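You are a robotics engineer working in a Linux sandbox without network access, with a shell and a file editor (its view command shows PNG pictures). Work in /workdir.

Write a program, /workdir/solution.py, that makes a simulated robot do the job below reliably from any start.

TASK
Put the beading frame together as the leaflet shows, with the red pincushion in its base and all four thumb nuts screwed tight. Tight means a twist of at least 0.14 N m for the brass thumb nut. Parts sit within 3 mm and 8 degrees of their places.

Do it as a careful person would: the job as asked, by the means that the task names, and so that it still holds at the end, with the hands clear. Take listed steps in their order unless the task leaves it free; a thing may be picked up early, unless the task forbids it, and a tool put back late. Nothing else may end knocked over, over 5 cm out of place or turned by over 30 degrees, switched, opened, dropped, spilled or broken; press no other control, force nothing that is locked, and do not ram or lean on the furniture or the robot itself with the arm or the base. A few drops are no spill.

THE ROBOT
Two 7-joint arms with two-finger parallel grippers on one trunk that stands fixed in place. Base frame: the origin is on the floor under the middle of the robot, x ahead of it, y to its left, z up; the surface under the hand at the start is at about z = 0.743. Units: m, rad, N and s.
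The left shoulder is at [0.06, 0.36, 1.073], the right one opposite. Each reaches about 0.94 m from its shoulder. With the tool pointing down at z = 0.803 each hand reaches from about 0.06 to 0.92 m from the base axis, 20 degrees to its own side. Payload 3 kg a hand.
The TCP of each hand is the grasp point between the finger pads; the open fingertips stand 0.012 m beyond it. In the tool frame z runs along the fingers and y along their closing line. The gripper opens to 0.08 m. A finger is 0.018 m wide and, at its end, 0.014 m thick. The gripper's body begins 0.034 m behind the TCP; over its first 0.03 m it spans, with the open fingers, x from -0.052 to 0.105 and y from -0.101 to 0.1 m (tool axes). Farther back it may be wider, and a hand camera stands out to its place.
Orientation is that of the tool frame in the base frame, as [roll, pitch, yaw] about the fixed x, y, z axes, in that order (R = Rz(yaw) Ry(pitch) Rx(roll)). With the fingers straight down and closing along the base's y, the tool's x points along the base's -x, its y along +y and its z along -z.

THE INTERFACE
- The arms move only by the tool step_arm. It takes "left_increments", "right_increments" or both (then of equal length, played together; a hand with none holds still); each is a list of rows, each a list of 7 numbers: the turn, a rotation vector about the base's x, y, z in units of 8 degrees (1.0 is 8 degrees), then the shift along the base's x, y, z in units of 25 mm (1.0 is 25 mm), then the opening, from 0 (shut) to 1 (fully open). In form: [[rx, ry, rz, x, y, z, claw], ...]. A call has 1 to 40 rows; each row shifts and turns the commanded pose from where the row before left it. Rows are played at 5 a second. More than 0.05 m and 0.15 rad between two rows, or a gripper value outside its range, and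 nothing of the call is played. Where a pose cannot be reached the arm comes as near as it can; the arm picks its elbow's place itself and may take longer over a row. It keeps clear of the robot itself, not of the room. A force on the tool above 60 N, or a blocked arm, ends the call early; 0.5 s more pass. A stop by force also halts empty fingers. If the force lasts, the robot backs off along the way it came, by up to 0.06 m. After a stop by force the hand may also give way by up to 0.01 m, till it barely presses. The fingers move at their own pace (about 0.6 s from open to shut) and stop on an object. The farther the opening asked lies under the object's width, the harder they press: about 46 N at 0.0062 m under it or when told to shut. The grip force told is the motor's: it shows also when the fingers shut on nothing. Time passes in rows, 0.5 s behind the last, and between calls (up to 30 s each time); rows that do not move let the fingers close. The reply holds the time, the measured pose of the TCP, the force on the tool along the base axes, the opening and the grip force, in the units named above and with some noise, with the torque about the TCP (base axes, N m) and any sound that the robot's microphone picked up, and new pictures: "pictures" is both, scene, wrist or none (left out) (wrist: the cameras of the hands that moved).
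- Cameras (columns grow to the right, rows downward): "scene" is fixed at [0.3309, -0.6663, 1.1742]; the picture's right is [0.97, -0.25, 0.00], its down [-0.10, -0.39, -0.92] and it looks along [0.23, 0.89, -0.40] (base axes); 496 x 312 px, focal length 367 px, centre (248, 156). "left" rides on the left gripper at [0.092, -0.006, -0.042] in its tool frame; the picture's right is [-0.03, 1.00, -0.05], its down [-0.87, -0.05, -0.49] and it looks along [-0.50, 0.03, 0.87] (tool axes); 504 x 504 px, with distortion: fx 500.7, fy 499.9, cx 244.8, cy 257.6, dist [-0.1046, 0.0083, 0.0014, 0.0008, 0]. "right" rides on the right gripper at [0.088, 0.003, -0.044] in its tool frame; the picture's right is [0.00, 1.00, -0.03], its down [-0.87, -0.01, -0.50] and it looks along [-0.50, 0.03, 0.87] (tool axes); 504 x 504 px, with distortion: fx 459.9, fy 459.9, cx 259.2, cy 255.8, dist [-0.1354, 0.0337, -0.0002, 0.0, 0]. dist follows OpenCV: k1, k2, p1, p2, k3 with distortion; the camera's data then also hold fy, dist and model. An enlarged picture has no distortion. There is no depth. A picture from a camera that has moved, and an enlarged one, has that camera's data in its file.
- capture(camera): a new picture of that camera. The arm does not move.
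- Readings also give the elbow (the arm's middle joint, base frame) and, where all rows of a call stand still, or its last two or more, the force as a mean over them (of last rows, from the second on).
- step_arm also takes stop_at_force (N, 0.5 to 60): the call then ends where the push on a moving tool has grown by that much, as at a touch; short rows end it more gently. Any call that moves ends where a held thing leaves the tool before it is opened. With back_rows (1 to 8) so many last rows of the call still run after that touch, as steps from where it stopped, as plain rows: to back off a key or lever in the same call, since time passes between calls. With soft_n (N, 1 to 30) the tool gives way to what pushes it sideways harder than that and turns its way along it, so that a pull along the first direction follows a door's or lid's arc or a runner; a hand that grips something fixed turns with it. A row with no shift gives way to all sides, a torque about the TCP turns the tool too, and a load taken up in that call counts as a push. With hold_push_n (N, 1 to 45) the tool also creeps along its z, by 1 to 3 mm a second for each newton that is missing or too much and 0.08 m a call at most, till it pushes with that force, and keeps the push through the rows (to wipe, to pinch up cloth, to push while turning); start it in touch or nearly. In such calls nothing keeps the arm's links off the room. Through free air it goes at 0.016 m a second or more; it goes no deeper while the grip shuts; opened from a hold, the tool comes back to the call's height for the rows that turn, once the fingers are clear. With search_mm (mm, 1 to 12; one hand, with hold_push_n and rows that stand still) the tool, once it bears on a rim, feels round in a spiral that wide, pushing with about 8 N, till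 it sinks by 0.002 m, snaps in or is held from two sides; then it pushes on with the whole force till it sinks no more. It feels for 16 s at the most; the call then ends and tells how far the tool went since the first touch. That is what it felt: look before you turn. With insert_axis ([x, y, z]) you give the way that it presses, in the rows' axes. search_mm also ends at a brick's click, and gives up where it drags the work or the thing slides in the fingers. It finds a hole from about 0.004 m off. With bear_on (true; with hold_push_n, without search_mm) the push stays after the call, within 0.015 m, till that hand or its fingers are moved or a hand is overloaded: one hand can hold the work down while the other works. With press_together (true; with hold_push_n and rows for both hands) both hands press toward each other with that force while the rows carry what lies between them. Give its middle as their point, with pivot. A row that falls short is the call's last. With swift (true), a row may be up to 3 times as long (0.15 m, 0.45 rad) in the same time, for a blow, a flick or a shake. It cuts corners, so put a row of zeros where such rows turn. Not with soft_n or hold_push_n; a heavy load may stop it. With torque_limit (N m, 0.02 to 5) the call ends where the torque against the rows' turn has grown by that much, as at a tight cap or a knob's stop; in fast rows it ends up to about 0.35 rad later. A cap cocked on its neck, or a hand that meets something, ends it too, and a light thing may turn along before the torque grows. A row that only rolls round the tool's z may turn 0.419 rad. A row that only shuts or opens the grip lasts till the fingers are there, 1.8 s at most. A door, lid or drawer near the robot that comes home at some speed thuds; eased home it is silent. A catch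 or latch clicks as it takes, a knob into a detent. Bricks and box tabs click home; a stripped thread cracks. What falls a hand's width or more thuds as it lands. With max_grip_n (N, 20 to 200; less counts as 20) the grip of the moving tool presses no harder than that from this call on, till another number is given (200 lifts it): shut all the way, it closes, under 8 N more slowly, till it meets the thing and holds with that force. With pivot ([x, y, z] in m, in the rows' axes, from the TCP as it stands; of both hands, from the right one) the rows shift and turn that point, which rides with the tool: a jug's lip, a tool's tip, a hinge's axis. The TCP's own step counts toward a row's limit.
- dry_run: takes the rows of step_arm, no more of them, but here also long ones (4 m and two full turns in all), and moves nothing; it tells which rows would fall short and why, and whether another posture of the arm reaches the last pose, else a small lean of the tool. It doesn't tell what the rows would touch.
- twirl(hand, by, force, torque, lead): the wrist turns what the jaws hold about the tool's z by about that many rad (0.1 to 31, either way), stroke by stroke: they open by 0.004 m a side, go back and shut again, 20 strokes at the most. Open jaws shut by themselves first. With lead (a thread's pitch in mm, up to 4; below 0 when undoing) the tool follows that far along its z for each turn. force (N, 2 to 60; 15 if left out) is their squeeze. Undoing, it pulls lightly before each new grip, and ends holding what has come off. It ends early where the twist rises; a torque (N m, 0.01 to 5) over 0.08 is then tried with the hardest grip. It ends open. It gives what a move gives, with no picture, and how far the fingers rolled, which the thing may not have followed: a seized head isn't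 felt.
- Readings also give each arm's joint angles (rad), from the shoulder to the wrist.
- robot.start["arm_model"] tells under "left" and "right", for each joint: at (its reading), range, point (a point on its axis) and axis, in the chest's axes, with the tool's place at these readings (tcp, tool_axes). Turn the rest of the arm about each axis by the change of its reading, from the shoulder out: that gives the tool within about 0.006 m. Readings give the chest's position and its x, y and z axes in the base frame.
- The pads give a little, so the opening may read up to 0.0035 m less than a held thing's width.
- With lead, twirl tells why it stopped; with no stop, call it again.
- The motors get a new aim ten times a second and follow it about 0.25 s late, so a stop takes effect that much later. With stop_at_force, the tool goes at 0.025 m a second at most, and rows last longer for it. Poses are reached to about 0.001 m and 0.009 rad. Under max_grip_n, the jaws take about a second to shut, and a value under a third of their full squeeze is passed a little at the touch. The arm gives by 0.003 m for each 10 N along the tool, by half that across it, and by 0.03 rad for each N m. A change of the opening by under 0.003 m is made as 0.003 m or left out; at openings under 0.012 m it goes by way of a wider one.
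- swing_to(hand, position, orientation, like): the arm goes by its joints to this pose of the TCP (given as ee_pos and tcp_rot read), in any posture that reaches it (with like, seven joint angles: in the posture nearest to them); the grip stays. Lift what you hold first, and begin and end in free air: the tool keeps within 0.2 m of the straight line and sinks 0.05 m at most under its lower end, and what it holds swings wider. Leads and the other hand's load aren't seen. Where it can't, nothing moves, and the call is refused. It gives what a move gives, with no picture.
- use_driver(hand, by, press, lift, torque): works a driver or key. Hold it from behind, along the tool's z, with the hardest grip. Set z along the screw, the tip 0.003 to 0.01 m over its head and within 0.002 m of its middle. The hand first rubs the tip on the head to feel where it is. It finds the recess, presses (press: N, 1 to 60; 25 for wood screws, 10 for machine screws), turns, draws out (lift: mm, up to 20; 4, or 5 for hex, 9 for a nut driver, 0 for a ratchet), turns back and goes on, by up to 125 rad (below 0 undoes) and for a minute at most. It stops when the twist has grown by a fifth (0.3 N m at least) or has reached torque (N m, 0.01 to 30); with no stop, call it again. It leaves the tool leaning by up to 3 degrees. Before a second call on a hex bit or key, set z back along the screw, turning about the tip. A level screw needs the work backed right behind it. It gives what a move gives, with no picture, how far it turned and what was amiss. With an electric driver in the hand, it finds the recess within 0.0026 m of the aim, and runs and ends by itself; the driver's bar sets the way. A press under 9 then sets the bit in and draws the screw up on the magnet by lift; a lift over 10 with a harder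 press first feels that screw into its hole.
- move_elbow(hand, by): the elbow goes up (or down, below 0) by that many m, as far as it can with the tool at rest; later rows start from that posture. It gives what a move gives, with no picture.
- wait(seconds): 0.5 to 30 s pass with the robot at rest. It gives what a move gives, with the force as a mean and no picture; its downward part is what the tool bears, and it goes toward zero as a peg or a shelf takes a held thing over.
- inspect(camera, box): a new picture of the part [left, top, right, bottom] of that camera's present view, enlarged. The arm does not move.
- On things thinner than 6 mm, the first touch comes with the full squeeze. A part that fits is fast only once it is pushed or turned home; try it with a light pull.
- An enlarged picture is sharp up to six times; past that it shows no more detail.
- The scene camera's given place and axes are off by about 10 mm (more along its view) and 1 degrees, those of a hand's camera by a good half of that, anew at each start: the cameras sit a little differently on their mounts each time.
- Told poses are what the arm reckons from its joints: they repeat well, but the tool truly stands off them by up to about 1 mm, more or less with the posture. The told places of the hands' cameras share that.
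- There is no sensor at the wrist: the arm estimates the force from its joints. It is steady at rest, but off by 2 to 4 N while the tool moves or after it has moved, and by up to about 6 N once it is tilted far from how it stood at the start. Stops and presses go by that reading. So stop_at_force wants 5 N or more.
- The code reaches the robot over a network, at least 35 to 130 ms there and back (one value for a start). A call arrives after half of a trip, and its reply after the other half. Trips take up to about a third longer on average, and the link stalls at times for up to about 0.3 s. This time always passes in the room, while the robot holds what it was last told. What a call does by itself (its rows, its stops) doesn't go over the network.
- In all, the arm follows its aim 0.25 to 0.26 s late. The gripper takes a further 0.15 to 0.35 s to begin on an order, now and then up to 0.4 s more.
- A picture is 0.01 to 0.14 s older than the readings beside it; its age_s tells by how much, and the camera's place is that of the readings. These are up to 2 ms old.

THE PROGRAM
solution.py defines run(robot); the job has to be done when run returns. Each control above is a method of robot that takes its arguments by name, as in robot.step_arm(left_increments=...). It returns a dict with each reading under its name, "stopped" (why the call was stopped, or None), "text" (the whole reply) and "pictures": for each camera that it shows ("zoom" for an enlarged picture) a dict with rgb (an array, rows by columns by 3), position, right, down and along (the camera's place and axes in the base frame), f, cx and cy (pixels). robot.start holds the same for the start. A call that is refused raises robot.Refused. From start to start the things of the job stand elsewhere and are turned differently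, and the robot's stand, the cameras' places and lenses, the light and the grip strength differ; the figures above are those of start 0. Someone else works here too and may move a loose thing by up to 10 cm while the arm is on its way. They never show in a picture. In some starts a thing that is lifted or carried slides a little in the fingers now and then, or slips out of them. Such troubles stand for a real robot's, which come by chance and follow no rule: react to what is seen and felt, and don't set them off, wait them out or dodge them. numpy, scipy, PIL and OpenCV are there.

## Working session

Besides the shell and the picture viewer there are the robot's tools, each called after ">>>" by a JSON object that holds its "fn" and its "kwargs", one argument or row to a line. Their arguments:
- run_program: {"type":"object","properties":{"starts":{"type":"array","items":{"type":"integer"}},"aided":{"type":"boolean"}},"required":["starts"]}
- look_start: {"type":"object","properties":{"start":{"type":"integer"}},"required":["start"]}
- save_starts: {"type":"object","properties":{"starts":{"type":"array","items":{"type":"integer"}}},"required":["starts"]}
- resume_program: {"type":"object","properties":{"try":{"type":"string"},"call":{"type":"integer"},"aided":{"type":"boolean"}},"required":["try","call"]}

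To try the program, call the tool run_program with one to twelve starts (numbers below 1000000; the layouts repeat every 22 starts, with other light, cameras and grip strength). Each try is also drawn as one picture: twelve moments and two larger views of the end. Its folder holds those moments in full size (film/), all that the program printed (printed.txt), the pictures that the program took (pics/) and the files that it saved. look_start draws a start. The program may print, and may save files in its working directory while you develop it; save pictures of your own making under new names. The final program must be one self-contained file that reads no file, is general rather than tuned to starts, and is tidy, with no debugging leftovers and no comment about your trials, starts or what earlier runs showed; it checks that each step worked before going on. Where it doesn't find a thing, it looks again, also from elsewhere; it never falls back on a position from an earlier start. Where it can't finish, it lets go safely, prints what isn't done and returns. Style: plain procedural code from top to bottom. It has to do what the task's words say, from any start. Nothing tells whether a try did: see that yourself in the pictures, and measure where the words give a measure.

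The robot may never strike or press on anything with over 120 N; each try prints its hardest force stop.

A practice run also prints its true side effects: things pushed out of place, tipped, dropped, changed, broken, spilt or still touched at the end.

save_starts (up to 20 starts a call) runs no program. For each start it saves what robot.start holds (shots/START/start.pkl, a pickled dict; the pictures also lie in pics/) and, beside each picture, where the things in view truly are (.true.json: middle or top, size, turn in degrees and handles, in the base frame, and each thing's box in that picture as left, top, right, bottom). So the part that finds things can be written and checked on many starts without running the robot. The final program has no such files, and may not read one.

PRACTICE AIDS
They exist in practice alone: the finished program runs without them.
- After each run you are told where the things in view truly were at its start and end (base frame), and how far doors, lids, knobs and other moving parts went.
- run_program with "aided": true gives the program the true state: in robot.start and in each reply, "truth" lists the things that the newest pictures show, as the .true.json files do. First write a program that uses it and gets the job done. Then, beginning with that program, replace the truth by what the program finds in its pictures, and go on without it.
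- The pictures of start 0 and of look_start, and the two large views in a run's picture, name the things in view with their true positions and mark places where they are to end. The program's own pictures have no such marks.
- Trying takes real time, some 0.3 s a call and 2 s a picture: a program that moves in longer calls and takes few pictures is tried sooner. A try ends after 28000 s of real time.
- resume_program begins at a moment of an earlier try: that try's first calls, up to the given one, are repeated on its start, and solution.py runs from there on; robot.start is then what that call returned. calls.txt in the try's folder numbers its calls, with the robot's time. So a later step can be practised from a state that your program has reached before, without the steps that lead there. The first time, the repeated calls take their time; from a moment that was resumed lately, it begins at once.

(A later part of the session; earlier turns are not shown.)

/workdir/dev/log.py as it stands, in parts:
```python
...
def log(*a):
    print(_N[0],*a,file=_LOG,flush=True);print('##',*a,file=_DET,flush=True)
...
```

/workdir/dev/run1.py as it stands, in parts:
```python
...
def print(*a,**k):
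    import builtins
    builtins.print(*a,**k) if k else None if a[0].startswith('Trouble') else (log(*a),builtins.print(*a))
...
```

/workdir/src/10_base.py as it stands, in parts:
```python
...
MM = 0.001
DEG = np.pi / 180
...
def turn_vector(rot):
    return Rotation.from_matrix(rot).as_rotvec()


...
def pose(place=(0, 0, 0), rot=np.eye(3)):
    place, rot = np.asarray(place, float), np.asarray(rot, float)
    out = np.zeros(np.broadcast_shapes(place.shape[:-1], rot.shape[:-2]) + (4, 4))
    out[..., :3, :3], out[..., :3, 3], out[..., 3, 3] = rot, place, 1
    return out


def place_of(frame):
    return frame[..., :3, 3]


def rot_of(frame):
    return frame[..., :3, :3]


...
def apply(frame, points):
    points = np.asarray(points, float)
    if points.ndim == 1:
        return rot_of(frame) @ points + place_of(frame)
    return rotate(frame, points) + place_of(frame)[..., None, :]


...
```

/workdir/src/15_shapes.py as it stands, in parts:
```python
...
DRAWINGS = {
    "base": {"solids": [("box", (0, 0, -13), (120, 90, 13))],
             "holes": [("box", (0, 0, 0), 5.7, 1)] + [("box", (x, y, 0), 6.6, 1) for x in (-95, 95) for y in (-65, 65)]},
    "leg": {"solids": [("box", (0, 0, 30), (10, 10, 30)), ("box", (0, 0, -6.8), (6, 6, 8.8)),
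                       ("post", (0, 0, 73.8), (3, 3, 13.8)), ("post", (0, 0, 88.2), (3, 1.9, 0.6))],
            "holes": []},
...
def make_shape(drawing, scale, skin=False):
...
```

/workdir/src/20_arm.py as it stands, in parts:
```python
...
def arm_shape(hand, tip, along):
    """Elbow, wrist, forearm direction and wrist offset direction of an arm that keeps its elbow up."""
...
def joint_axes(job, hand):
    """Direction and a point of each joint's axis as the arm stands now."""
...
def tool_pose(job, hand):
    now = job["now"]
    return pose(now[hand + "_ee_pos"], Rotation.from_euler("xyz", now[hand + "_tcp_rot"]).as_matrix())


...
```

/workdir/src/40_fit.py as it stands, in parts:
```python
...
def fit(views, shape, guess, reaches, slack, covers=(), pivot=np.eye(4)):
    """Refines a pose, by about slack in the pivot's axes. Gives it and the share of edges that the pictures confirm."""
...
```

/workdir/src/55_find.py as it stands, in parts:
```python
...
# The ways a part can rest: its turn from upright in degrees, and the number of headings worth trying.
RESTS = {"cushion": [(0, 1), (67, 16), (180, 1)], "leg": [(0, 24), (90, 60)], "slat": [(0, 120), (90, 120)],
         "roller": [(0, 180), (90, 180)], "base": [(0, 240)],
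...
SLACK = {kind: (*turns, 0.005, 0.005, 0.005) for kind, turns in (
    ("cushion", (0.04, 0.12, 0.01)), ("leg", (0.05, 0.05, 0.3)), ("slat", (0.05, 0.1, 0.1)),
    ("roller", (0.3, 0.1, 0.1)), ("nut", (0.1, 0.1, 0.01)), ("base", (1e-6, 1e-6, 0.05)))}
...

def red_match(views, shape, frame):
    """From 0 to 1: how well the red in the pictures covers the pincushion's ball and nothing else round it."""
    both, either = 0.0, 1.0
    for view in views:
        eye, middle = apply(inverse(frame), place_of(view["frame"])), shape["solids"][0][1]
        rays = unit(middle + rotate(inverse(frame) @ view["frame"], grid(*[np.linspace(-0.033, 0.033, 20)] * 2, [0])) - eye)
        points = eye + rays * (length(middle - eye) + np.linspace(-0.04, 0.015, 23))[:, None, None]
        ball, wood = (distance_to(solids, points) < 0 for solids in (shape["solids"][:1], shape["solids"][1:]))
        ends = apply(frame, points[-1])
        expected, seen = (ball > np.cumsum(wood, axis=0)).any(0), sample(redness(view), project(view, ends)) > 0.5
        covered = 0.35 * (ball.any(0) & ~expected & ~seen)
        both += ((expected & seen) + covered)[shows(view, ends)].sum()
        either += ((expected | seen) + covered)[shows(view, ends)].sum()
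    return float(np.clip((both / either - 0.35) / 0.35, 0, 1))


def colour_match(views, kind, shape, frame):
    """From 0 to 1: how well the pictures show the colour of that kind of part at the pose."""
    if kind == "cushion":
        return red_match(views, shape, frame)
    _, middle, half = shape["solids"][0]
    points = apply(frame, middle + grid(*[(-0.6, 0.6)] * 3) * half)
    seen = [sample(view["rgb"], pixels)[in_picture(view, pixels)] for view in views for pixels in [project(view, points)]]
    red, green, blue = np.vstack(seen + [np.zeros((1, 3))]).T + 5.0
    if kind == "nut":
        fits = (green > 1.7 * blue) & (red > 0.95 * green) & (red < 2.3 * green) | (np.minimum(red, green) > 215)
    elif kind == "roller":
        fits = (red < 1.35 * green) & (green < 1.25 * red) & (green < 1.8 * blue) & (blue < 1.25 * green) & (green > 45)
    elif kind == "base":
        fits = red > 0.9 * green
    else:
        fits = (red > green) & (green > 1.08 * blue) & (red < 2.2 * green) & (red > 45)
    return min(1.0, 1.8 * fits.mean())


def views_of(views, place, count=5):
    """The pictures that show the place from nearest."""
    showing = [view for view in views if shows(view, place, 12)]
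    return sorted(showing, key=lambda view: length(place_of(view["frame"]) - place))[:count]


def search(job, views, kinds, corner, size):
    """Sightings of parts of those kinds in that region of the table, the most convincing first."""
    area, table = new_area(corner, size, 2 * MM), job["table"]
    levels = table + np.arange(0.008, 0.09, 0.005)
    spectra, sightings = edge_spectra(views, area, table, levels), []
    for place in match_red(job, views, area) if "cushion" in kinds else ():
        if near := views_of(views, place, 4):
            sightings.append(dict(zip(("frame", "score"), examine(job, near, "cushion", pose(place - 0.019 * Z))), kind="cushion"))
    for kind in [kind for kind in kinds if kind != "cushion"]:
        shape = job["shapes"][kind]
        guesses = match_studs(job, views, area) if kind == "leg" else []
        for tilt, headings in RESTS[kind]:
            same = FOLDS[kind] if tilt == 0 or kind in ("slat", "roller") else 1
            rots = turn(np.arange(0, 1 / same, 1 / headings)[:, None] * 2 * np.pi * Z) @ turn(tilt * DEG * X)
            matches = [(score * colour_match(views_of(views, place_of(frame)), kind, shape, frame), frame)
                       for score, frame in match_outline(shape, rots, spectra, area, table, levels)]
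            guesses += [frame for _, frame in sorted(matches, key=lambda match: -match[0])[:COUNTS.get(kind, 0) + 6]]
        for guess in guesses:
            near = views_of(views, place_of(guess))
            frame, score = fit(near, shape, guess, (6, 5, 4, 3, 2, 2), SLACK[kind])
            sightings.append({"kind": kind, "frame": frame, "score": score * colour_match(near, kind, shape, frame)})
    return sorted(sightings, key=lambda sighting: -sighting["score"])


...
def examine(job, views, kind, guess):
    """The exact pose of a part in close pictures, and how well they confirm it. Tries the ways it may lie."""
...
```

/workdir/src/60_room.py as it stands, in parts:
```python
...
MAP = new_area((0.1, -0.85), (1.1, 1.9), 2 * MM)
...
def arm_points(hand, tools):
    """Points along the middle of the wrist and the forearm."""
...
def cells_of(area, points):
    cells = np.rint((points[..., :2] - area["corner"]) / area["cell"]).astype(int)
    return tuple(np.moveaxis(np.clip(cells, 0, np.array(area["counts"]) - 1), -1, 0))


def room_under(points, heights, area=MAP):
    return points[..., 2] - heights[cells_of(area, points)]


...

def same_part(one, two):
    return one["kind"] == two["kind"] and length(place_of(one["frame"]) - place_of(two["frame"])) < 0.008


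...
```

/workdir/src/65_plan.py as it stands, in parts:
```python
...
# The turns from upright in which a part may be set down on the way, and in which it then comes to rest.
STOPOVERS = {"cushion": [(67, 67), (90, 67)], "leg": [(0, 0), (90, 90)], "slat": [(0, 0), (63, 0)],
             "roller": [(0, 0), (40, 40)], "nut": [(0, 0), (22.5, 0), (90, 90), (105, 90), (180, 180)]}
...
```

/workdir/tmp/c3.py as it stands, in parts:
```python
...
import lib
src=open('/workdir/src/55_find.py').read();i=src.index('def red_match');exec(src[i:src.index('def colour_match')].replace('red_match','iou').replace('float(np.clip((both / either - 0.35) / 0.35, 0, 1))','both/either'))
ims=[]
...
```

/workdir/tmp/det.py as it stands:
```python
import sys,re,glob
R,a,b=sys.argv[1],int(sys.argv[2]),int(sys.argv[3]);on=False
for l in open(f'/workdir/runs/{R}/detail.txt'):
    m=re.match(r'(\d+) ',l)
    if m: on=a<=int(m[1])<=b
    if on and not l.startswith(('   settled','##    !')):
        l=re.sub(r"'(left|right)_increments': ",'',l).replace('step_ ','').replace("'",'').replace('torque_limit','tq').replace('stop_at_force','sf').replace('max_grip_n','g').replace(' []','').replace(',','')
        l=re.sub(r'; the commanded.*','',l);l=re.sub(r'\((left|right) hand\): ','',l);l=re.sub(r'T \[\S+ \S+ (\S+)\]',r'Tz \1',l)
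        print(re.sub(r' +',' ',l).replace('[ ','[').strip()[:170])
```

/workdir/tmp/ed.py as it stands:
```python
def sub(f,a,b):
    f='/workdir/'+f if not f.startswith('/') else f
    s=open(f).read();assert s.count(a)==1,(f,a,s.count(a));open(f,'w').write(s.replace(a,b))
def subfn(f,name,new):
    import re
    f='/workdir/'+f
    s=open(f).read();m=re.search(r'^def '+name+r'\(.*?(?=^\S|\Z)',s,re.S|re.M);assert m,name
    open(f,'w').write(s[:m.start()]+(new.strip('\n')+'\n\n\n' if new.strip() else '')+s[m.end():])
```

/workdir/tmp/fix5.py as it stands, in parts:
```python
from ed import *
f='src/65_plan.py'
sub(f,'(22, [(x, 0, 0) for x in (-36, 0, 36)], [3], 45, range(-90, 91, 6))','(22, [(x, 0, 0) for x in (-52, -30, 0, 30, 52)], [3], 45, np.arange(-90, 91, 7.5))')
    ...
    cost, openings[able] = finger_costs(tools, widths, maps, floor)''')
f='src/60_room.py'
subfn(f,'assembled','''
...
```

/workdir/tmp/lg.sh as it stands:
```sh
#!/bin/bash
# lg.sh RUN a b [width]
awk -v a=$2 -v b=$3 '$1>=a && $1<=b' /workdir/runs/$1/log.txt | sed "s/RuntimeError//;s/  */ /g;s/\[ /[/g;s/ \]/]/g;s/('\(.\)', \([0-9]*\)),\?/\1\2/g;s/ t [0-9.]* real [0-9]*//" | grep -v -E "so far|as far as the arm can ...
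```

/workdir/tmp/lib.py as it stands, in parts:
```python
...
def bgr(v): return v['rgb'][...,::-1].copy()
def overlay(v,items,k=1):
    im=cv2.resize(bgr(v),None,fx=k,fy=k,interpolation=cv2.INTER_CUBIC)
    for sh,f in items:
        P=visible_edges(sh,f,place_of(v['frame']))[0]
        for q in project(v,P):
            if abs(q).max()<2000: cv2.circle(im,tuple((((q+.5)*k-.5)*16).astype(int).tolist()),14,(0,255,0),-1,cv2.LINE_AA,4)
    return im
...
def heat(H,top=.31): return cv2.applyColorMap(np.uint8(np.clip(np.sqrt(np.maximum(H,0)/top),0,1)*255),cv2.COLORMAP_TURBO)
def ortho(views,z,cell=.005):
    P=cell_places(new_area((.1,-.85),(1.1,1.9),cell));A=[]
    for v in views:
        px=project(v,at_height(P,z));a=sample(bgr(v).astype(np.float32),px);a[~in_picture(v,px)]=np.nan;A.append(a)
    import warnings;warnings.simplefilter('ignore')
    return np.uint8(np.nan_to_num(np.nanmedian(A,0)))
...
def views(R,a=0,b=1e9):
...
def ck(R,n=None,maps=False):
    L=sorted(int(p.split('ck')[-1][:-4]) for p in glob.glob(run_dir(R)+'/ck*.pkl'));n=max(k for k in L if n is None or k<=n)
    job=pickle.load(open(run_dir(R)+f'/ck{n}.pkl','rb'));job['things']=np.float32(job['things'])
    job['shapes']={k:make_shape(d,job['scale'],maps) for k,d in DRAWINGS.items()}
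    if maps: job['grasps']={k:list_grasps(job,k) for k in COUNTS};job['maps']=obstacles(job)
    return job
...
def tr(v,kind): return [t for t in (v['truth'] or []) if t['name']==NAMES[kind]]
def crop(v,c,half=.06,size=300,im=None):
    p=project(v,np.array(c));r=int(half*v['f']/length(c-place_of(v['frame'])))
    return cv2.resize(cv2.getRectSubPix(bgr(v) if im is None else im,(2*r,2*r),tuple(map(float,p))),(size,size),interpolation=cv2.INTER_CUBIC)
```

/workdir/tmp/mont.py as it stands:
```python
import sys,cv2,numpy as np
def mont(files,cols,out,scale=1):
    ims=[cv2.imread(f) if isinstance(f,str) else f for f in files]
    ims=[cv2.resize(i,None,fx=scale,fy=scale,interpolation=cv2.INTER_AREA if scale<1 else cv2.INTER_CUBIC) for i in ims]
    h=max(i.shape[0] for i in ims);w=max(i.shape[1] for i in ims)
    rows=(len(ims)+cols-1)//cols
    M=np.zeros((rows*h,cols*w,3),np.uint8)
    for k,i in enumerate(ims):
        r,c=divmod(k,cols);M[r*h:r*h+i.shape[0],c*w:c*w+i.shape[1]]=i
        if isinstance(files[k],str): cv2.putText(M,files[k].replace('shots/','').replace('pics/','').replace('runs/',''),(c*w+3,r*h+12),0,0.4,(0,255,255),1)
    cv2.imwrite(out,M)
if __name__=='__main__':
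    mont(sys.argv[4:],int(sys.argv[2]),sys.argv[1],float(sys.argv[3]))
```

```bash
cd /workdir/tmp && cat > c4.py <<'E'
from lib import *
src=open('/workdir/src/55_find.py').read();i=src.index('def red_match');exec(src[i:src.index('def colour_match')].replace('red_match','iou').replace('float(np.clip((both / either - 0.35) / 0.35, 0, 1))','both/either'))
V=views('021_start7',125,190);job=ck('021_start7',170);sh=job['shapes']['cushion'];ims=[]
for ns in (range(126,138),range(160,171),range(171,189)):
    L=[V[n] for n in ns if n in V];t=tr(L[-1],'cushion')[0];print(len(L),t)
    f,s=examine(job,L,'cushion',pose(np.array(t['centre'])-.009*Z))
    print('%.2f iou %.2f tilt %.0f'%(s,iou(L,sh,f),np.arccos(f[2,2])/DEG),(apply(f,Z*.009)-t['centre'])*1e3,[round(iou([v],sh,f),2) for v in L])
    ims+=[crop(v,np.array(t['centre']),.045,330,overlay(v,[(sh,f)])) for v in L[:3]]
cv2.imwrite('a.png',np.vstack([np.hstack(ims[i:i+3]) for i in (0,3,6)]))
E
python c4.py
```

```text
3 {'name': 'red pincushion', 'centre': [0.874, -0.347, 0.753], 'size': [0.042, 0.042, 0.047], 'yaw': -168.0, 'tilt': 67, 'foot_top_z': [0.718, 0.788]}
0.42 iou 0.75 tilt 66 [ 0.733 -1.617  0.252] [np.float64(0.66), np.float64(0.79), np.float64(0.81)]
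3 {'name': 'red pincushion', 'centre': [0.524, -0.198, 0.757], 'size': [0.042, 0.042, 0.047], 'yaw': -45.0, 'tilt': 90, 'foot_top_z': [0.728, 0.786]}
0.22 iou 0.69 tilt 70 [ 0.567  1.511 -4.056] [np.float64(0.71), np.float64(0.67), np.float64(0.67)]
4 {'name': 'red pincushion', 'centre': [0.524, -0.198, 0.757], 'size': [0.042, 0.042, 0.047], 'yaw': -45.0, 'tilt': 90, 'foot_top_z': [0.728, 0.786]}
0.28 iou 0.66 tilt 69 [ 0.855  1.268 -3.491] [np.float64(0.6), np.float64(0.69), np.float64(0.64), np.float64(0.73)]
```

View /workdir/tmp/a.png

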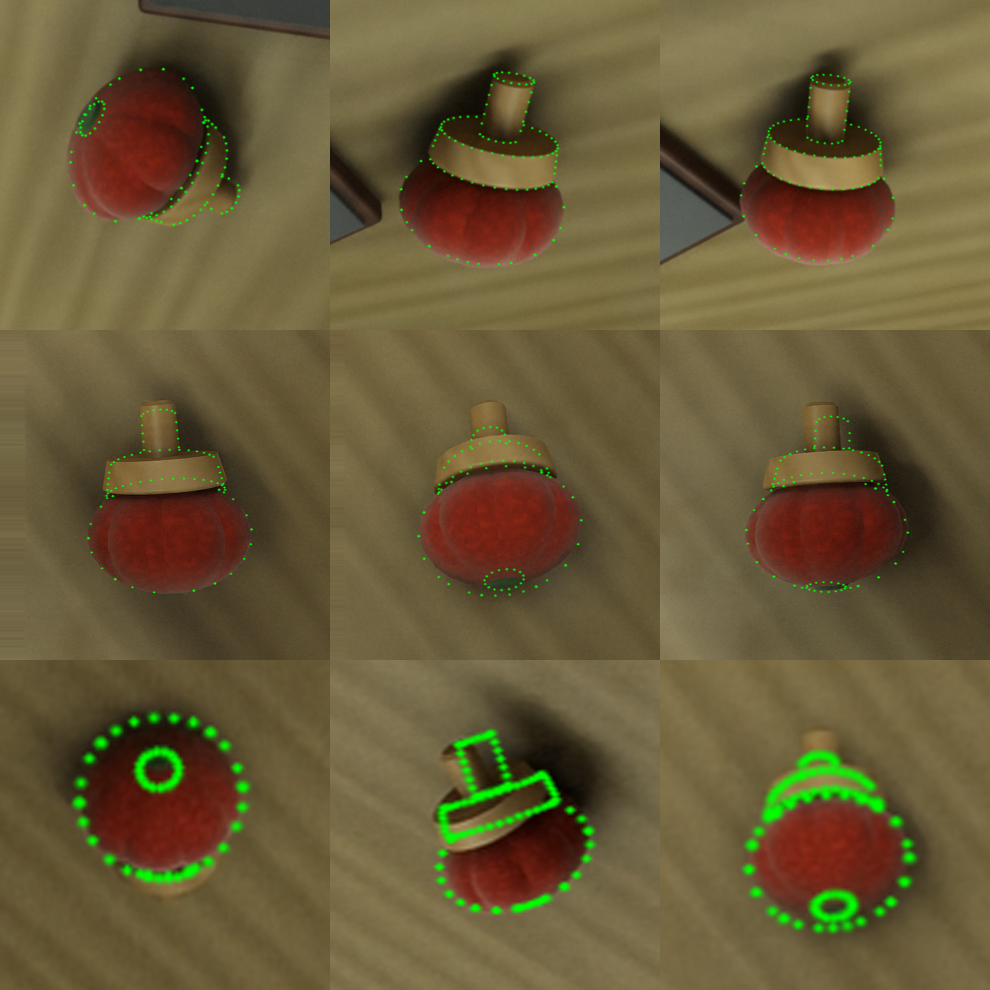

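```bash
cd /workdir/tmp && python - <<'E'
from ed import *
sub('src/55_find.py','[(0, 1), (67, 16), (180, 1)], "leg"','[(0, 1), (67, 16), (90, 16), (180, 1)], "leg"')
sub('src/65_plan.py','[(67, 67), (90, 67)]','[(67, 67), (88, 88)]')
E
python c4.py; python c3.py; cd ..; tmp/lg.sh 021_start15 500 2000 | tail -32; tmp/lg.sh 021_start1 700 800;  tmp/lg.sh 021_start10 850 900
```

```text
3 {'name': 'red pincushion', 'centre': [0.874, -0.347, 0.753], 'size': [0.042, 0.042, 0.047], 'yaw': -168.0, 'tilt': 67, 'foot_top_z': [0.718, 0.788]}
0.42 iou 0.75 tilt 66 [ 0.733 -1.617  0.252] [np.float64(0.66), np.float64(0.79), np.float64(0.81)]
3 {'name': 'red pincushion', 'centre': [0.524, -0.198, 0.757], 'size': [0.042, 0.042, 0.047], 'yaw': -45.0, 'tilt': 90, 'foot_top_z': [0.728, 0.786]}
0.49 iou 0.76 tilt 86 [-0.121  0.075  0.643] [np.float64(0.82), np.float64(0.72), np.float64(0.74)]
4 {'name': 'red pincushion', 'centre': [0.524, -0.198, 0.757], 'size': [0.042, 0.042, 0.047], 'yaw': -45.0, 'tilt': 90, 'foot_top_z': [0.728, 0.786]}
0.55 iou 0.74 tilt 89 [-1.42  -0.364 -0.508] [np.float64(0.72), np.float64(0.73), np.float64(0.77), np.float64(0.72)]
1 4 1.8s 1 0.63 iou0.78 t180 e0.2
1 11 9.9s 10 0.53 iou0.64 t180 e0.3 | 0.36 iou0.00 t90 e720.5 | 0.15 iou0.00 t67 e628.7
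6 4 2.1s 2 0.50 iou0.75 t66 e0.7 | 0.00 iou0.00 t0 e228.0
6 9 3.5s 2 0.58 iou0.74 t68 e1.2 | 0.00 iou0.15 t66 e331.6
6 4 1.8s 1 0.51 iou0.74 t66 e1.0
8 4 1.8s 1 0.49 iou0.69 t64 e1.0
8 8 3.9s 2 0.51 iou0.66 t64 e2.9 | 0.00 iou0.14 t65 e504.3
15 4 1.8s 1 0.49 iou0.81 t65 e2.8
15 12 11.1s 12 0.58 iou0.77 t67 e3.2 | 0.16 iou0.48 t66 e762.5 | 0.10 iou0.47 t0 e689.5
15 4 1.7s 1 0.49 iou0.76 t65 e0.7
21 14 7.1s 7 0.65 iou0.75 t0 e0.2 | 0.53 iou0.00 t90 e679.5 | 0.32 iou0.59 t67 e597.3
5 14 5.8s 5 0.62 iou0.80 t0 e1.2 | 0.07 iou0.42 t89 e468.2 | 0.03 iou0.00 t89 e409.1
2 14 4.8s 2 0.59 iou0.75 t0 e1.1 | 0.00 iou0.13 t67 e354.8
7 14 3.8s 2 0.45 iou0.66 t0 e2.2 | 0.00 iou0.13 t67 e208.3
6 14 5.6s 4 0.37 iou0.70 t0 e2.0 | 0.07 iou0.42 t89 e383.1 | 0.00 iou0.15 t68 e268.0
18 14 6.6s 5 0.53 iou0.76 t0 e3.9 | 0.18 iou0.52 t88 e753.0 | 0.00 iou0.11 t66 e414.5
15 14 15.8s 12 0.47 iou0.72 t0 e5.0 | 0.15 iou0.50 t67 e807.2 | 0.10 iou0.47 t0 e730.1
9 14 14.4s 11 0.40 iou0.72 t0 e1.5 | 0.16 iou0.48 t66 e762.5 | 0.13 iou0.42 t90 e650.2
10 14 11.5s 10 0.54 iou0.66 t0 e2.6 | 0.13 iou0.46 t67 e837.4 | 0.09 iou0.44 t66 e799.3
0 14 7.7s 7 0.51 iou0.76 t0 e2.9 | 0.17 iou0.56 t0 e533.8 | 0.06 iou0.40 t89 e536.8
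4 14 7.9s 5 0.63 iou0.85 t0 e3.0 | 0.00 iou0.16 t67 e419.8 | 0.00 iou0.33 t67 e389.9
20 14 5.5s 3 0.58 iou0.75 t0 e1.0 | 0.00 iou0.29 t89 e461.6 | 0.00 iou0.14 t67 e465.7
658 lower [0.4 0.9 -0.1] [-0. -0.1 -0.2]
666 sits [-0.5 0.8 -3.1] [-0.2 -0.4 0.1] 0.57
678 examine roller [-0.7 1.4 1.2] tilt 180 0.69
678 TAKE roller left [549. 590.8 772.1] cost 0.4 tilt 7 open 34 
689 hold [1. -0.1 -0.9] [0.4 -0.6 0.] 0.68 w 0.0197
700 seat [524. 271.1 832.3] [-0.3 2.5 0.3] [0. -0. 0.1] 0.47 0.63 tilt 8
704 hold [-0.2 0.3 1.6] [0.2 -0. 0.1] 0.86 w 0.0197
709 lower [0.6 -0.3 1.7] [-0.3 -0.3 -0.2]
717 sits [-0.6 2. -0.1] [-0.4 0.1 0.] 0.64
727 examine nut [-0.1 -1.9 3.7] tilt 88 0.43
727 TAKE nut left [575.9 -157.5 751.6] cost 2.1 tilt 28 open 38 
739 hold [0.1 -0.1 0.2] [0. 0. -0.] 0.72 w 0.0228
749 seat [663.8 221.2 844.7] [-1.1 2.3 0.6] [0. 0. 0.] 0.66 0.75 tilt 60
754 hold [-0.4 -0.2 0.2] [0. -0. -0.] 0.80 w 0.0228
761 lower [0.3 0.1 -1.4] [0.2 0.1 0.]
762 ! the left forearm leant on something, up to 65 N
762 ! stopped in row 33 (left hand): the arm was blocked (forearm on something outside); the commanded pose is now the measured one
762 TROUBLE ('the left hand did not get there: stopped in row 33 (left hand): the arm was blocked (forearm on something outside); the commanded pose is now the measured o
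771 TROUBLE ('the left hand did not get there: out of reach')
775 TROUBLE ('the left hand did not get there: out of reach')
780 hold [-1.7 -0. 2.2] [0. 0. -0.] 0.20 w 0.0238
799 examine nut [1.8 1.4 -4.7] tilt 0 0.70
799 TAKE nut right [767.6 -70.7 751.5] cost 0.5 tilt 8 open 38 
810 hold [0. 0. -0.2] [0. -0. 0.] 0.81 w 0.0228
828 stock [542.5 227.3 761.7] 0.9260 [n66 n60 n41]
828 TROUBLE ('the place for the nut is not where it was')
848 stock [542.7 227. 761.7] 0.9260 [n66 n60 n41]
848 TROUBLE ('the place for the nut is not where it was')
866 stock [542.5 227.4 761.7] 0.9260 [n66 n60 n41]
866 TROUBLE ('the place for the nut is not where it was')
866 here it was")
866 peak MB 285 cpu 117
700 ! stopped in row 3 (right hand): the torque grew by the amount asked; the commanded pose is now the measured one
706 ! stopped in row 3 (right hand): the torque grew by the amount asked; the commanded pose is now the measured one
711 ! stopped in row 4 (right hand): the torque grew by the amount asked; the commanded pose is now the measured one
716 ! stopped in row 3 (right hand): the torque grew by the amount asked; the commanded pose is now the measured one
721 ! stopped in row 3 (right hand): the torque grew by the amount asked; the commanded pose is now the measured one
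727 ! stopped in row 3 (right hand): the torque grew by the amount asked; the commanded pose is now the measured one
732 ! stopped in row 10 (right hand): the torque grew by the amount asked; the commanded pose is now the measured one
737 ! stopped in row 3 (right hand): the torque grew by the amount asked; the commanded pose is now the measured one
742 ! stopped in row 3 (right hand): the torque grew by the amount asked; the commanded pose is now the measured one
763 stock [647.8 240.8 762.] 0.9950 [n74 n65 n65]
763 TROUBLE ('the frame is not where it was')
781 stock [647.8 240.8 762.] 0.9950 [n74 n65 n65]
781 TROUBLE ('the frame is not where it was')
799 stock [647.8 240.8 762.] 0.9950 [n74 n65 n65]
799 TROUBLE ('the frame is not where it was')
852 ! stopped in row 4 (left hand): the torque grew by the amount asked; the commanded pose is now the measured one
858 ! stopped in row 3 (left hand): the held thing left the tool; the commanded pose is now the measured one
864 TROUBLE ('the fingers did not close on the nut as they should')
882 stock [676. 129.8 761.1] 0.9751 [n61 n35]
882 TROUBLE ('the frame is not where it was')
900 stock [676. 129.8 761.1] 0.9751 [n61 n35]
900 TROUBLE ('the frame is not where it was')
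```

```bash
cd /workdir/tmp && python - <<'E'
from ed import *
sub('src/55_find.py','if near := views_of(views, place, 4):','if len(near := views_of(views, place, 4)) > 1:')
E
python c3.py | cut -c1-90 | grep -E "^(21|1 11|15 12)"; python - <<'E'
from lib import *
job=ck('021_start15',762,True);h='left'
T=tool_pose(job,h);print(place_of(T),T[:3,2],job['now']['left_elbow'],job['now']['left_joint angles'])
print('model',arm_shape(h,place_of(T),T[:3,2]))
for a,p in joint_axes(job,h): print(a,p)
P=arm_points(h,T);print(np.c_[P,room_under(P,job['maps']['arm'])])
im=heat(np.maximum(job['things'],job['maps']['parts'])-job['table'])
for p in P: c=cells_of(MAP,p);cv2.circle(im,(int(c[1]),int(c[0])),3,(255,255,255),-1)
for a,p in joint_axes(job,h): c=cells_of(MAP,p);cv2.circle(im,(int(c[1]),int(c[0])),5,(0,0,255),-1)
V=views('021_start15',0,60);o=ortho(list(V.values())[:14],job['table'],.002)
cv2.imwrite('a.png',np.vstack([im[::-1,::-1],o[::-1,::-1]]))
E
```

```text
1 11 8.0s 6 0.53 iou0.64 t180 e0.3 | 0.13 iou0.49 t67 e568.3 | 0.00 iou0.22 t66 e835.9
15 12 8.7s 6 0.58 iou0.77 t67 e3.2 | 0.10 iou0.47 t0 e689.5 | 0.01 iou0.36 t88 e576.6
21 14 5.7s 3 0.65 iou0.75 t0 e0.2 | 0.00 iou0.31 t90 e427.1 | 0.00 iou0.12 t68 e349.4
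[0.658 0.225 0.875] [ 0.727 -0.468 -0.502] [0.263, 0.6079, 1.1361] [-1.127, 1.274, 1.187, 2.072, -2.77, 0.262, -1.716]
model (array([0.256, 0.323, 1.332]), array([0.524, 0.272, 1.049]), array([ 0.518, -0.098, -0.85 ]), array([-0.184,  0.571, -0.8  ]))
[ 0.  0. -1.] [0.06  0.36  1.073]
[-0.903  0.429  0.   ] [0.06  0.36  1.073]
[-0.411 -0.864 -0.292] [0.19  0.633 1.165]
[-0.222  0.406 -0.887] [0.263 0.608 1.136]
[-0.579  0.677  0.454] [0.55  0.399 0.968]
[ 0.492 -0.155  0.857] [0.55  0.399 0.968]
[-0.727  0.468  0.502] [0.585 0.272 0.925]
[[0.256 0.323 1.332 0.239]
 [0.556 0.291 0.945 0.046]
 [0.527 0.31  0.965 0.066]
 [0.498 0.328 0.985 0.085]
 [0.469 0.347 1.005 0.105]
 [0.484 0.232 1.029 0.141]
 [0.448 0.238 1.089 0.23 ]
 [0.411 0.245 1.148 0.35 ]
 [0.415 0.293 1.227 0.434]
 [0.379 0.3   1.287 0.493]
 [0.563 0.312 1.069 0.181]
 [0.527 0.319 1.128 0.229]
 [0.491 0.326 1.188 0.288]
 [0.415 0.293 1.227 0.434]
 [0.379 0.3   1.287 0.493]]
```

View /workdir/tmp/a.png

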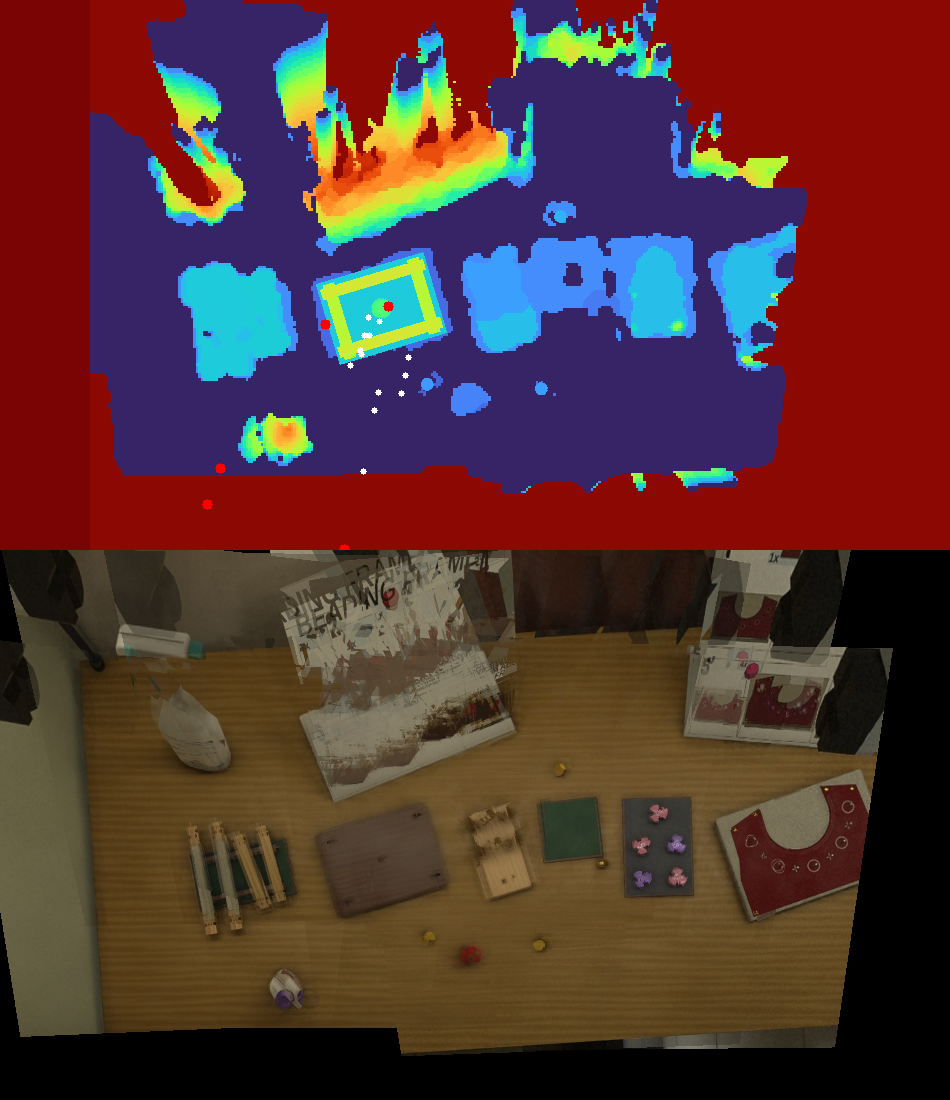

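```bash
cd /workdir/tmp && python - <<'E'
from ed import *
sub('src/60_room.py','''def same_part(''','''def built_shape(job):
    """The base and the large bodies of the parts in their seats, as one shape."""
    solids = list(DRAWINGS["base"]["solids"])
    for seat in job["seats"]:
        rot, place = rot_of(seat["local"]), place_of(seat["local"]) / (MM * job["scale"])
        solids += [(form, place + rot @ middle, abs(rot) @ half) for form, middle, half in DRAWINGS[seat["kind"]]["solids"]
                   if seat["filled"] and max(half) >= 20]
    return make_shape({**DRAWINGS["base"], "solids": solids}, job["scale"])


def same_part(''')
E
cat > b2.py <<'E'
from lib import *
ims=[]
for R,a,b in (('021_start1',750,763),('021_start10',868,882),('021_start15',815,828),('021_start7',171,188)):
    V=list(views(R,a,b).values())[-4:];job=ck(R,b);place=place_of(job['base'])
    t=[t for v in V for t in v['truth'] if 'base' in t['name']][-1:];print(R,[(x['centre'],x['yaw']) for x in t],place,turn_vector(rot_of(job['base']))/DEG)
    t0=time.time();S=search(job,V,['base'],place[:2]-.256,(.512,.512));t1=time.time();B=built_shape(job)
    for s in S[:7]:
        f,sc=fit(V,B,s['frame'],(8,6,4,3,2,2),SLACK['base']);print('  %.2f %.2f'%(s['score'],sc),place_of(f),'%.1f'%(turn_vector(rot_of(f))[2]/DEG))
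    print(t1-t0,time.time()-t1)
    ims+=[cv2.resize(bgr(v),(250,250)) for v in V]
cv2.imwrite('a.png',np.vstack([np.hstack(ims[i:i+4]) for i in (0,4,8)]))
E
python b2.py
```

```text
021_start1 [([0.655, 0.032, 0.749], 149.0)] [0.648 0.241 0.762] [  0.      0.    -78.985]
  0.38 0.59 [0.655 0.032 0.762] 148.8
  0.24 0.28 [0.638 0.042 0.762] 148.8
  0.22 0.24 [0.614 0.022 0.764] 58.5
  0.19 0.18 [0.641 0.006 0.768] 58.9
  0.14 0.27 [0.687 0.013 0.762] 148.9
  0.09 0.11 [0.589 0.013 0.761] 44.4
0.9723420143127441 1.881157636642456
021_start10 [([0.62, 0.156, 0.749], -113.0)] [0.676 0.13  0.761] [  0.     0.   -77.96]
  0.33 0.60 [0.62  0.156 0.761] 67.1
  0.26 0.18 [ 0.713 -0.118  0.755] 7.4
  0.21 0.20 [0.641 0.147 0.761] 67.1
  0.16 0.08 [0.705 0.025 0.757] 109.7
  0.00 0.05 [0.744 0.367 0.757] 99.8
  0.00 0.09 [0.766 0.362 0.762] 110.1
1.037290334701538 2.2839574813842773
021_start15 [([0.543, 0.226, 0.75], -97.0)] [0.543 0.227 0.762] [ 0.    -0.    83.053]
  0.37 0.25 [0.542 0.227 0.763] 83.1
  0.28 0.11 [0.512 0.202 0.765] 172.8
  0.22 0.15 [0.54  0.213 0.763] 83.1
  0.17 0.10 [0.663 0.212 0.758] 81.4
  0.05 0.10 [0.509 0.438 0.759] 46.8
  0.04 0.07 [0.549 0.438 0.763] 137.3
1.0857088565826416 2.1152827739715576
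021_start7 [([0.819, 0.022, 0.749], -103.0)] [0.818 0.021 0.761] [ 0.     0.    77.028]
  0.38 0.34 [ 0.802 -0.146  0.755] 162.3
  0.34 0.35 [ 0.809 -0.121  0.755] 163.9
  0.34 0.33 [ 0.778 -0.108  0.758] 72.7
  0.00 0.00 [0.74  0.273 0.759] 72.0
  0.00 0.34 [ 0.787 -0.082  0.754] 75.9
  0.00 0.71 [ 0.841 -0.014  0.761] 166.9
0.7407763004302979 0.18688249588012695
```

View /workdir/tmp/a.png

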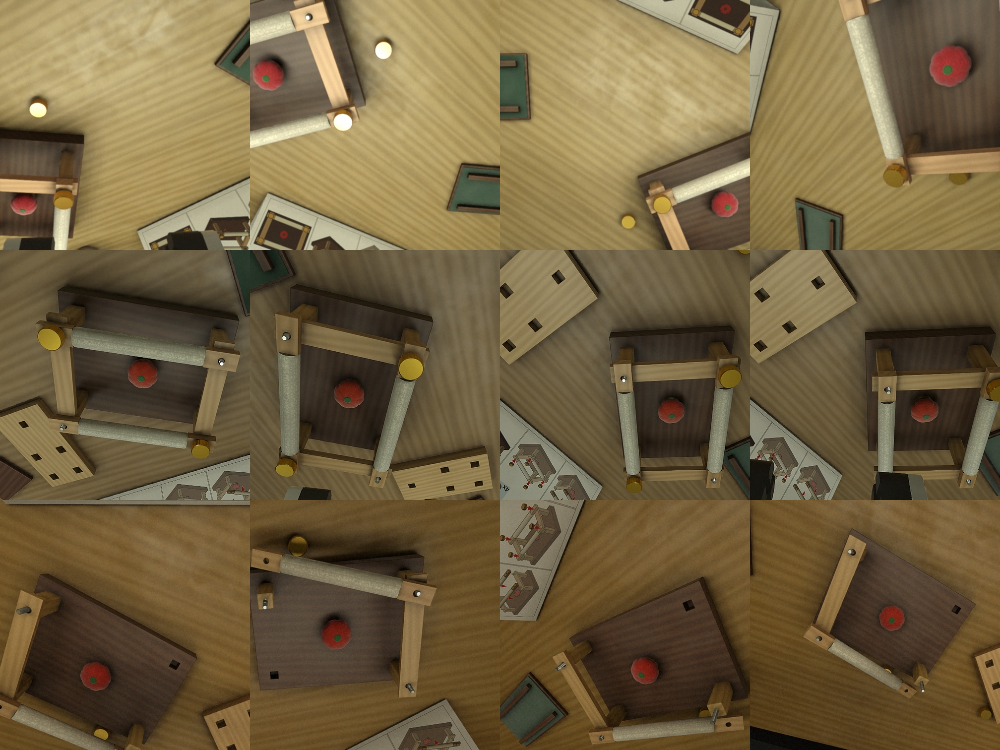

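```bash
cd /workdir && grep -n TROUBLE runs/021_start21/log.txt | head -2 | cut -c1-100; N=$(grep TROUBLE runs/021_start21/log.txt | grep -m1 reach | cut -d' ' -f1); python tmp/det.py 021_start21 $((N-7)) $((N+2)); grep -h "hold_push" runs/021_start21/detail.txt | head -1 | cut -c1-700; tmp/lg.sh 021_start15 380 660
```

```text
41:284 TROUBLE RuntimeError('the right hand did not get there: out of reach')
52:354 TROUBLE RuntimeError('the place for the leg is not where it was')
277 423.0 r {1 sf: 8} [639.8 20.4 838.3] F [-1.2 -0.5 0.7] Tz 0.07 w 0.0184
278 423.8 r {1 sf: 8} [640. 21.1 838.1] F [-0.8 0.7 1.2] Tz 0.09 w 0.0184
279 424.6 r {1 sf: 8} [639.1 21.4 837.8] F [0.5 -0.1 0.1] Tz 0.13 w 0.0184
280 425.5 r {1 sf: 8} [639.8 20.9 838.2] F [0.0 0.8 0.1] Tz 0.11 w 0.0184
281 426.9 r {1 sf: 8} [639.8 20.4 831.1] F [0.1 -0.5 -0.1] Tz 0.09 w 0.0184 ["stopped in row 1 the force on the tool changed by as much as was asked
282 444.7 r {4 hold_push_n: 8 search_mm: 4 insert_axis: [0 0 -1]} [638.7 18.8 818. ] F [4.0 3.5 8.0] Tz 0.12 w 0.0184 [the right tool went since the first touch: [-0.0009
## lower [-0.8 -2.2 -0.6] [0.5 -0.6 -2. ]
283 446.1 r {1} [638.6 19. 817.9] F [-0.9 0.0 1.5] Tz 0.01 w 0.0284
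284 447.7 r {5} [635.9 16.5 873. ] F [1.9 -0.3 1.0] Tz 0.14 w 0.0284
## TROUBLE RuntimeError(the right hand did not get there: out of reach)
285 451.7 r {16} [400.5 -360. 1199.5] F [0.3 -1.3 -1.0] Tz 0.05 w 0.0284
286 453.2 move_ r {hand: right by: 0.4} [400.6 -359. 1199.7] F [0.9 -0.7 0.0] Tz 0.03 w 0.0284 [right hand out of reach approached as far as the arm can: row 1]
282 444.7 step_ r {'right_increments': 4, 'hold_push_n': 8, 'search_mm': 4, 'insert_axis': [0, 0, -1]} [638.7  18.8 818. ] F [4.0, 3.5, 8.0] T [0.13, -0.38, 0.12] w 0.0184 ['the right tool went since the first touch: [-0.0009, -0.0019, -0.0007]']
383 seat [548.2 188.7 762.2] [-1.3 4.3 0.5] [-0. 0. 0.] 0.27 0.50 tilt 0
389 hold [-0. 0.3 2.2] [-0. -0. 0.] 0.58 w 0.0177
394 lower [-0.4 -0.7 0.5] [-0.1 0.2 -0.1]
405 sits [-0.8 4.8 0.5] [0.1 -0.1 -1.7] 0.48
422 examine leg [0.7 0.1 -4.5] tilt 0 0.51
422 TAKE leg left [667.5 41.8 807.3] cost 0.7 tilt 7 open 33 
433 hold [-0.1 0.2 -0.9] [-0. -0. 0.] 0.61 w 0.018
441 seat [499.1 356.4 761.8] [0. 3.5 0.1] [-0. 0. 0.] 0.38 0.61 tilt 7
444 hold [-0. -0. 0.] [-0. -0. -0.] 0.45 w 0.018
452 ! the left tool went since the first touch: [-0.0005, 0.0009, -0.0137]
452 ! stopped in row 4 (left hand): it sank and bears again, or is held from two sides; the commanded pose is now the measured one
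452 lower [0.3 0.3 0.6] [0.5 -0.1 0.1]
461 sits [-0.5 3. 0.] [-0.1 -0. 0.6] 0.48
471 examine slat [0. 1.5 0.9] tilt 0 0.58
471 TAKE slat left [574. 504.9 766.7] cost 1.3 tilt 15 open 27 
483 hold [0.1 -0.1 0.5] [0. -0. 0.] 0.82 w 0.0214
493 seat [607.1 204.4 821.9] [-0.1 2.8 0.] [0. -0. 0.2] 0.58 0.66 tilt 15
497 hold [0.1 0.1 0.2] [0. -0. 0.1] 0.81 w 0.0214
505 ! the left tool went since the first touch: [0.0005, 0.0005, -0.0008]
505 lower [0.5 -0.3 25.4] [-0.1 0.5 0.6]
506 TROUBLE ('the slat did not go home')
516 seat [606.1 204.3 820.8] [-1.1 2.7 -1.1] [0. -0. 0.5] 0.59 0.65 tilt 15
520 hold [0.1 0.1 0.3] [0. -0. 0.] 0.79 w 0.0214
526 ! the left tool went since the first touch: [-0.0005, 0.0002, -0.0007]
526 lower [1. -0. 24.5] [0.3 -1.2 -1.]
527 TROUBLE ('the slat did not go home')
537 seat [606.6 204. 821.5] [-0.7 2.4 -0.3] [0. 0. 0.4] 0.61 0.70 tilt 15
541 hold [-0.3 0. -0.9] [-0. 0. 0.] 0.74 w 0.0214
548 lower [-0.3 0.5 3.3] [-0.1 -0. 0.2]
556 sits [-0.3 1.9 -0.1] [0.3 0.3 0.6] 0.57
572 examine slat [-0.7 1.6 -0.1] tilt 0 0.58
572 TAKE slat left [557.7 543.9 765.9] cost 0.5 tilt 8 open 36 
583 hold [-0.1 -0. -0.5] [-0. -0. -0.] 0.83 w 0.0214
591 seat [555.5 373.3 820.8] [-1.3 3.1 -1.] [0. -0. 0.1] 0.53 0.61 tilt 8
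595 hold [0. -0.2 -0.1] [-0. -0. -0.] 0.82 w 0.0214
602 lower [-0.2 0.1 1.] [0.2 0.2 -0.1]
610 sits [-0.6 2.7 0.1] [-0. 0.1 -0.1] 0.56
626 examine roller [-1.1 1.3 1.8] tilt 180 0.48
626 TAKE roller left [540. 637.5 772.7] cost 0.4 tilt 7 open 34 
642 hold [-0. -0.1 0.1] [0. -0. -0.] 0.81 w 0.0197
652 seat [639.1 304.6 832.1] [-0.5 1.4 0.] [-0. -0. 0.3] 0.44 0.58 tilt 8
656 hold [-0. -0. 0.4] [-0.1 -0. -0.] 0.80 w 0.0197
658 lower [0.4 0.9 -0.1] [-0. -0.1 -0.2]
```

```bash
cd /workdir && python - <<'E'
import glob,re,collections
C=collections.defaultdict(list)
for f in sorted(glob.glob('runs/01[3-9]_*/log.txt')+glob.glob('runs/02*/log.txt')):
    kind=None;s=''
    for l in open(f):
        if m:=re.search(r'TAKE (\w+)',l): kind=m[1]
        if m:=re.search(r'first touch: \[(.*)\]',l): s='S(%s)'%','.join('%.1f'%(float(x)*1e3) for x in m[1].split(','))
        if m:=re.search(r'lower \[(.*?)\]',l):
            v=[float(x) for x in m[1].split()];C[kind].append(s+'%.1f/%.0f'%((v[0]**2+v[1]**2)**.5,v[2]));s=''
for k,v in C.items(): print(k,len(v),' '.join(v))
E
```

```text
cushion 11 0.1/1 0.4/2 0.3/1 0.1/-0 0.2/0 0.1/1 0.4/0 0.3/1 0.4/1 S(-1.1,0.3,-12.8)1.0/0 0.6/1
leg 36 0.6/-0 0.4/0 S(-3.2,1.4,0.1)3.6/3 0.5/1 0.9/0 0.4/1 0.2/-1 0.4/0 0.4/-0 0.8/1 0.6/0 0.4/-1 0.4/-1 0.8/0 0.5/-0 0.5/-0 0.4/-0 0.7/0 0.1/0 0.5/-0 0.8/0 0.4/1 0.5/0 0.8/0 S(-0.5,0.9,-13.7)0.4/1 0.6/-0 0.3/1 S(-0.9,-1.9,-0.7)2.3/-1 0.5/0 0.8/-0 0.3/1 0.4/0 0.6/-1 0.7/-0 0.2/1 0.4/1
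slat 16 0.7/-1 0.9/3 0.8/-0 1.0/-0 0.3/-0 0.4/-1 0.6/-0 0.3/-0 1.1/0 0.4/1 S(0.5,0.5,-0.8)0.6/25 S(-0.5,0.2,-0.7)1.0/24 0.6/3 0.2/1 1.1/0 1.0/0
roller 14 0.9/-1 1.0/2 0.1/-0 0.4/-1 0.5/1 0.6/0 1.0/0 0.9/-1 0.1/-1 0.7/-1 1.0/-0 0.7/2 0.4/0 0.9/-0
nut 17 0.9/0 0.3/0 0.7/-0 0.4/0 0.5/0 0.5/-1 0.7/-2 0.3/-2 0.7/-2 0.4/0 0.4/-0 0.6/-1 0.3/-1 1.1/2 0.8/-0 0.2/0 0.4/1
```

```bash
cd /workdir && python tmp/det.py 021_start15 498 506 | cut -c1-130; python tmp/det.py 021_start15 521 527| cut -c1-130;python tmp/det.py 021_start15 542 550| cut -c1-130; grep -E "^(504|505|525|526|548) " runs/021_start15/detail.txt | grep -o "T \[.*\] w"
```

```text
498 719.2 l {1 sf: 8} [607.1 204.5 855.3] F [-0.3 0.9 1.7] Tz 0.21 w 0.0214
499 720.0 l {1 sf: 8} [607.1 204.5 855.2] F [-0.3 1.0 1.8] Tz 0.22 w 0.0214
500 720.7 l {1 sf: 8} [608. 204.6 855.2] F [0.0 0.8 0.9] Tz 0.07 w 0.0214
501 721.5 l {1 sf: 8} [608.1 204.5 855.2] F [-0.1 0.6 0.9] Tz 0.06 w 0.0214
502 722.3 l {1 sf: 8} [607.9 204.5 855.2] F [0.3 -0.4 0.4] Tz 0.03 w 0.0214
503 723.0 l {1 sf: 8} [606.8 204.6 854.9] F [1.3 -0.3 -0.4] Tz 0.01 w 0.0214
504 724.1 l {2 sf: 8} [606.3 204. 852.2] F [1.6 -0.5 -0.4] Tz -0.05 w 0.0214 ["stopped in row 1 the force on the tool changed by a
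505 741.2 l {4 hold_push_n: 8 search_mm: 4 insert_axis: [0 0 -1]} [608. 204.2 850.8] F [-0.4 0.2 5.9] Tz -0.04 w 0.0214 [the left 
## lower [0.5 -0.3 25.4] [-0.1 0.5 0.6]
506 742.0 l {1} [607.1 205.6 876.6] F [0.6 -0.3 -2.5] Tz -0.07 w 0.0214
## TROUBLE RuntimeError(the slat did not go home)
521 758.1 l {1 sf: 8} [607. 203.8 854.4] F [0.1 1.5 -0.3] Tz 0.25 w 0.0214
522 758.9 l {1 sf: 8} [607. 203.7 854.6] F [0.4 1.4 -0.2] Tz 0.25 w 0.0214
523 759.8 l {1 sf: 8} [606.2 204.4 854.5] F [1.4 1.0 -0.7] Tz 0.09 w 0.0214
524 760.6 l {1 sf: 8} [606.5 204.3 854.6] F [1.9 1.2 -1.0] Tz 0.1 w 0.0214
525 761.7 l {2 sf: 8} [607.1 204.1 852. ] F [0.9 0.1 -1.9] Tz -0.04 w 0.0214 ["stopped in row 1 the force on the tool changed by a
526 778.9 l {4 hold_push_n: 8 search_mm: 4 insert_axis: [0 0 -1]} [607.5 204.4 849.2] F [-0.3 1.5 8.5] Tz -0.03 w 0.0214 [the left
## lower [1. -0. 24.5] [0.3 -1.2 -1. ]
527 779.6 l {1} [605.1 204.3 877.5] F [1.5 0.3 -3.2] Tz -0.04 w 0.0214
## TROUBLE RuntimeError(the slat did not go home)
542 796.1 l {1 sf: 8} [606.6 204.5 854.5] F [0.5 -0.3 -0.5] Tz 0.11 w 0.0214
543 796.9 l {1 sf: 8} [607.6 204.4 854.3] F [1.3 0.2 -0.5] Tz 0.1 w 0.0214
544 797.6 l {1 sf: 8} [606.7 204.4 854.3] F [0.7 0.0 -0.7] Tz 0.05 w 0.0214
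545 798.4 l {1 sf: 8} [606.8 203.1 854.3] F [-0.3 1.6 -0.9] Tz 0.13 w 0.0214
546 799.2 l {1 sf: 8} [607.6 204.4 854.3] F [0.0 0.5 -1.0] Tz 0.02 w 0.0214
547 799.9 l {1 sf: 8} [607. 204.4 854.5] F [1.1 0.3 -0.5] Tz 0.1 w 0.0214
548 802.0 l {2 sf: 8} [606.7 204.7 827.7] F [1.2 0.7 -0.7] Tz -0.03 w 0.0214 ["stopped in row 2 the force on the tool changed by a
## lower [-0.3 0.5 3.3] [-0.1 -0. 0.2]
549 802.9 l {1} [606.6 204.6 827.7] F [1.2 0.7 -1.0] Tz -0.02 w 0.0313
550 804.5 l {5} [606.6 204.5 887.6] F [1.9 1.1 -2.6] Tz -0.09 w 0.0313
T [0.02, 0.2, -0.05] w
T [-0.17, 0.45, -0.04] w
T [-0.12, 0.11, -0.04] w
T [0.02, -0.47, -0.03] w
T [-0.07, 0.21, -0.03] w
```

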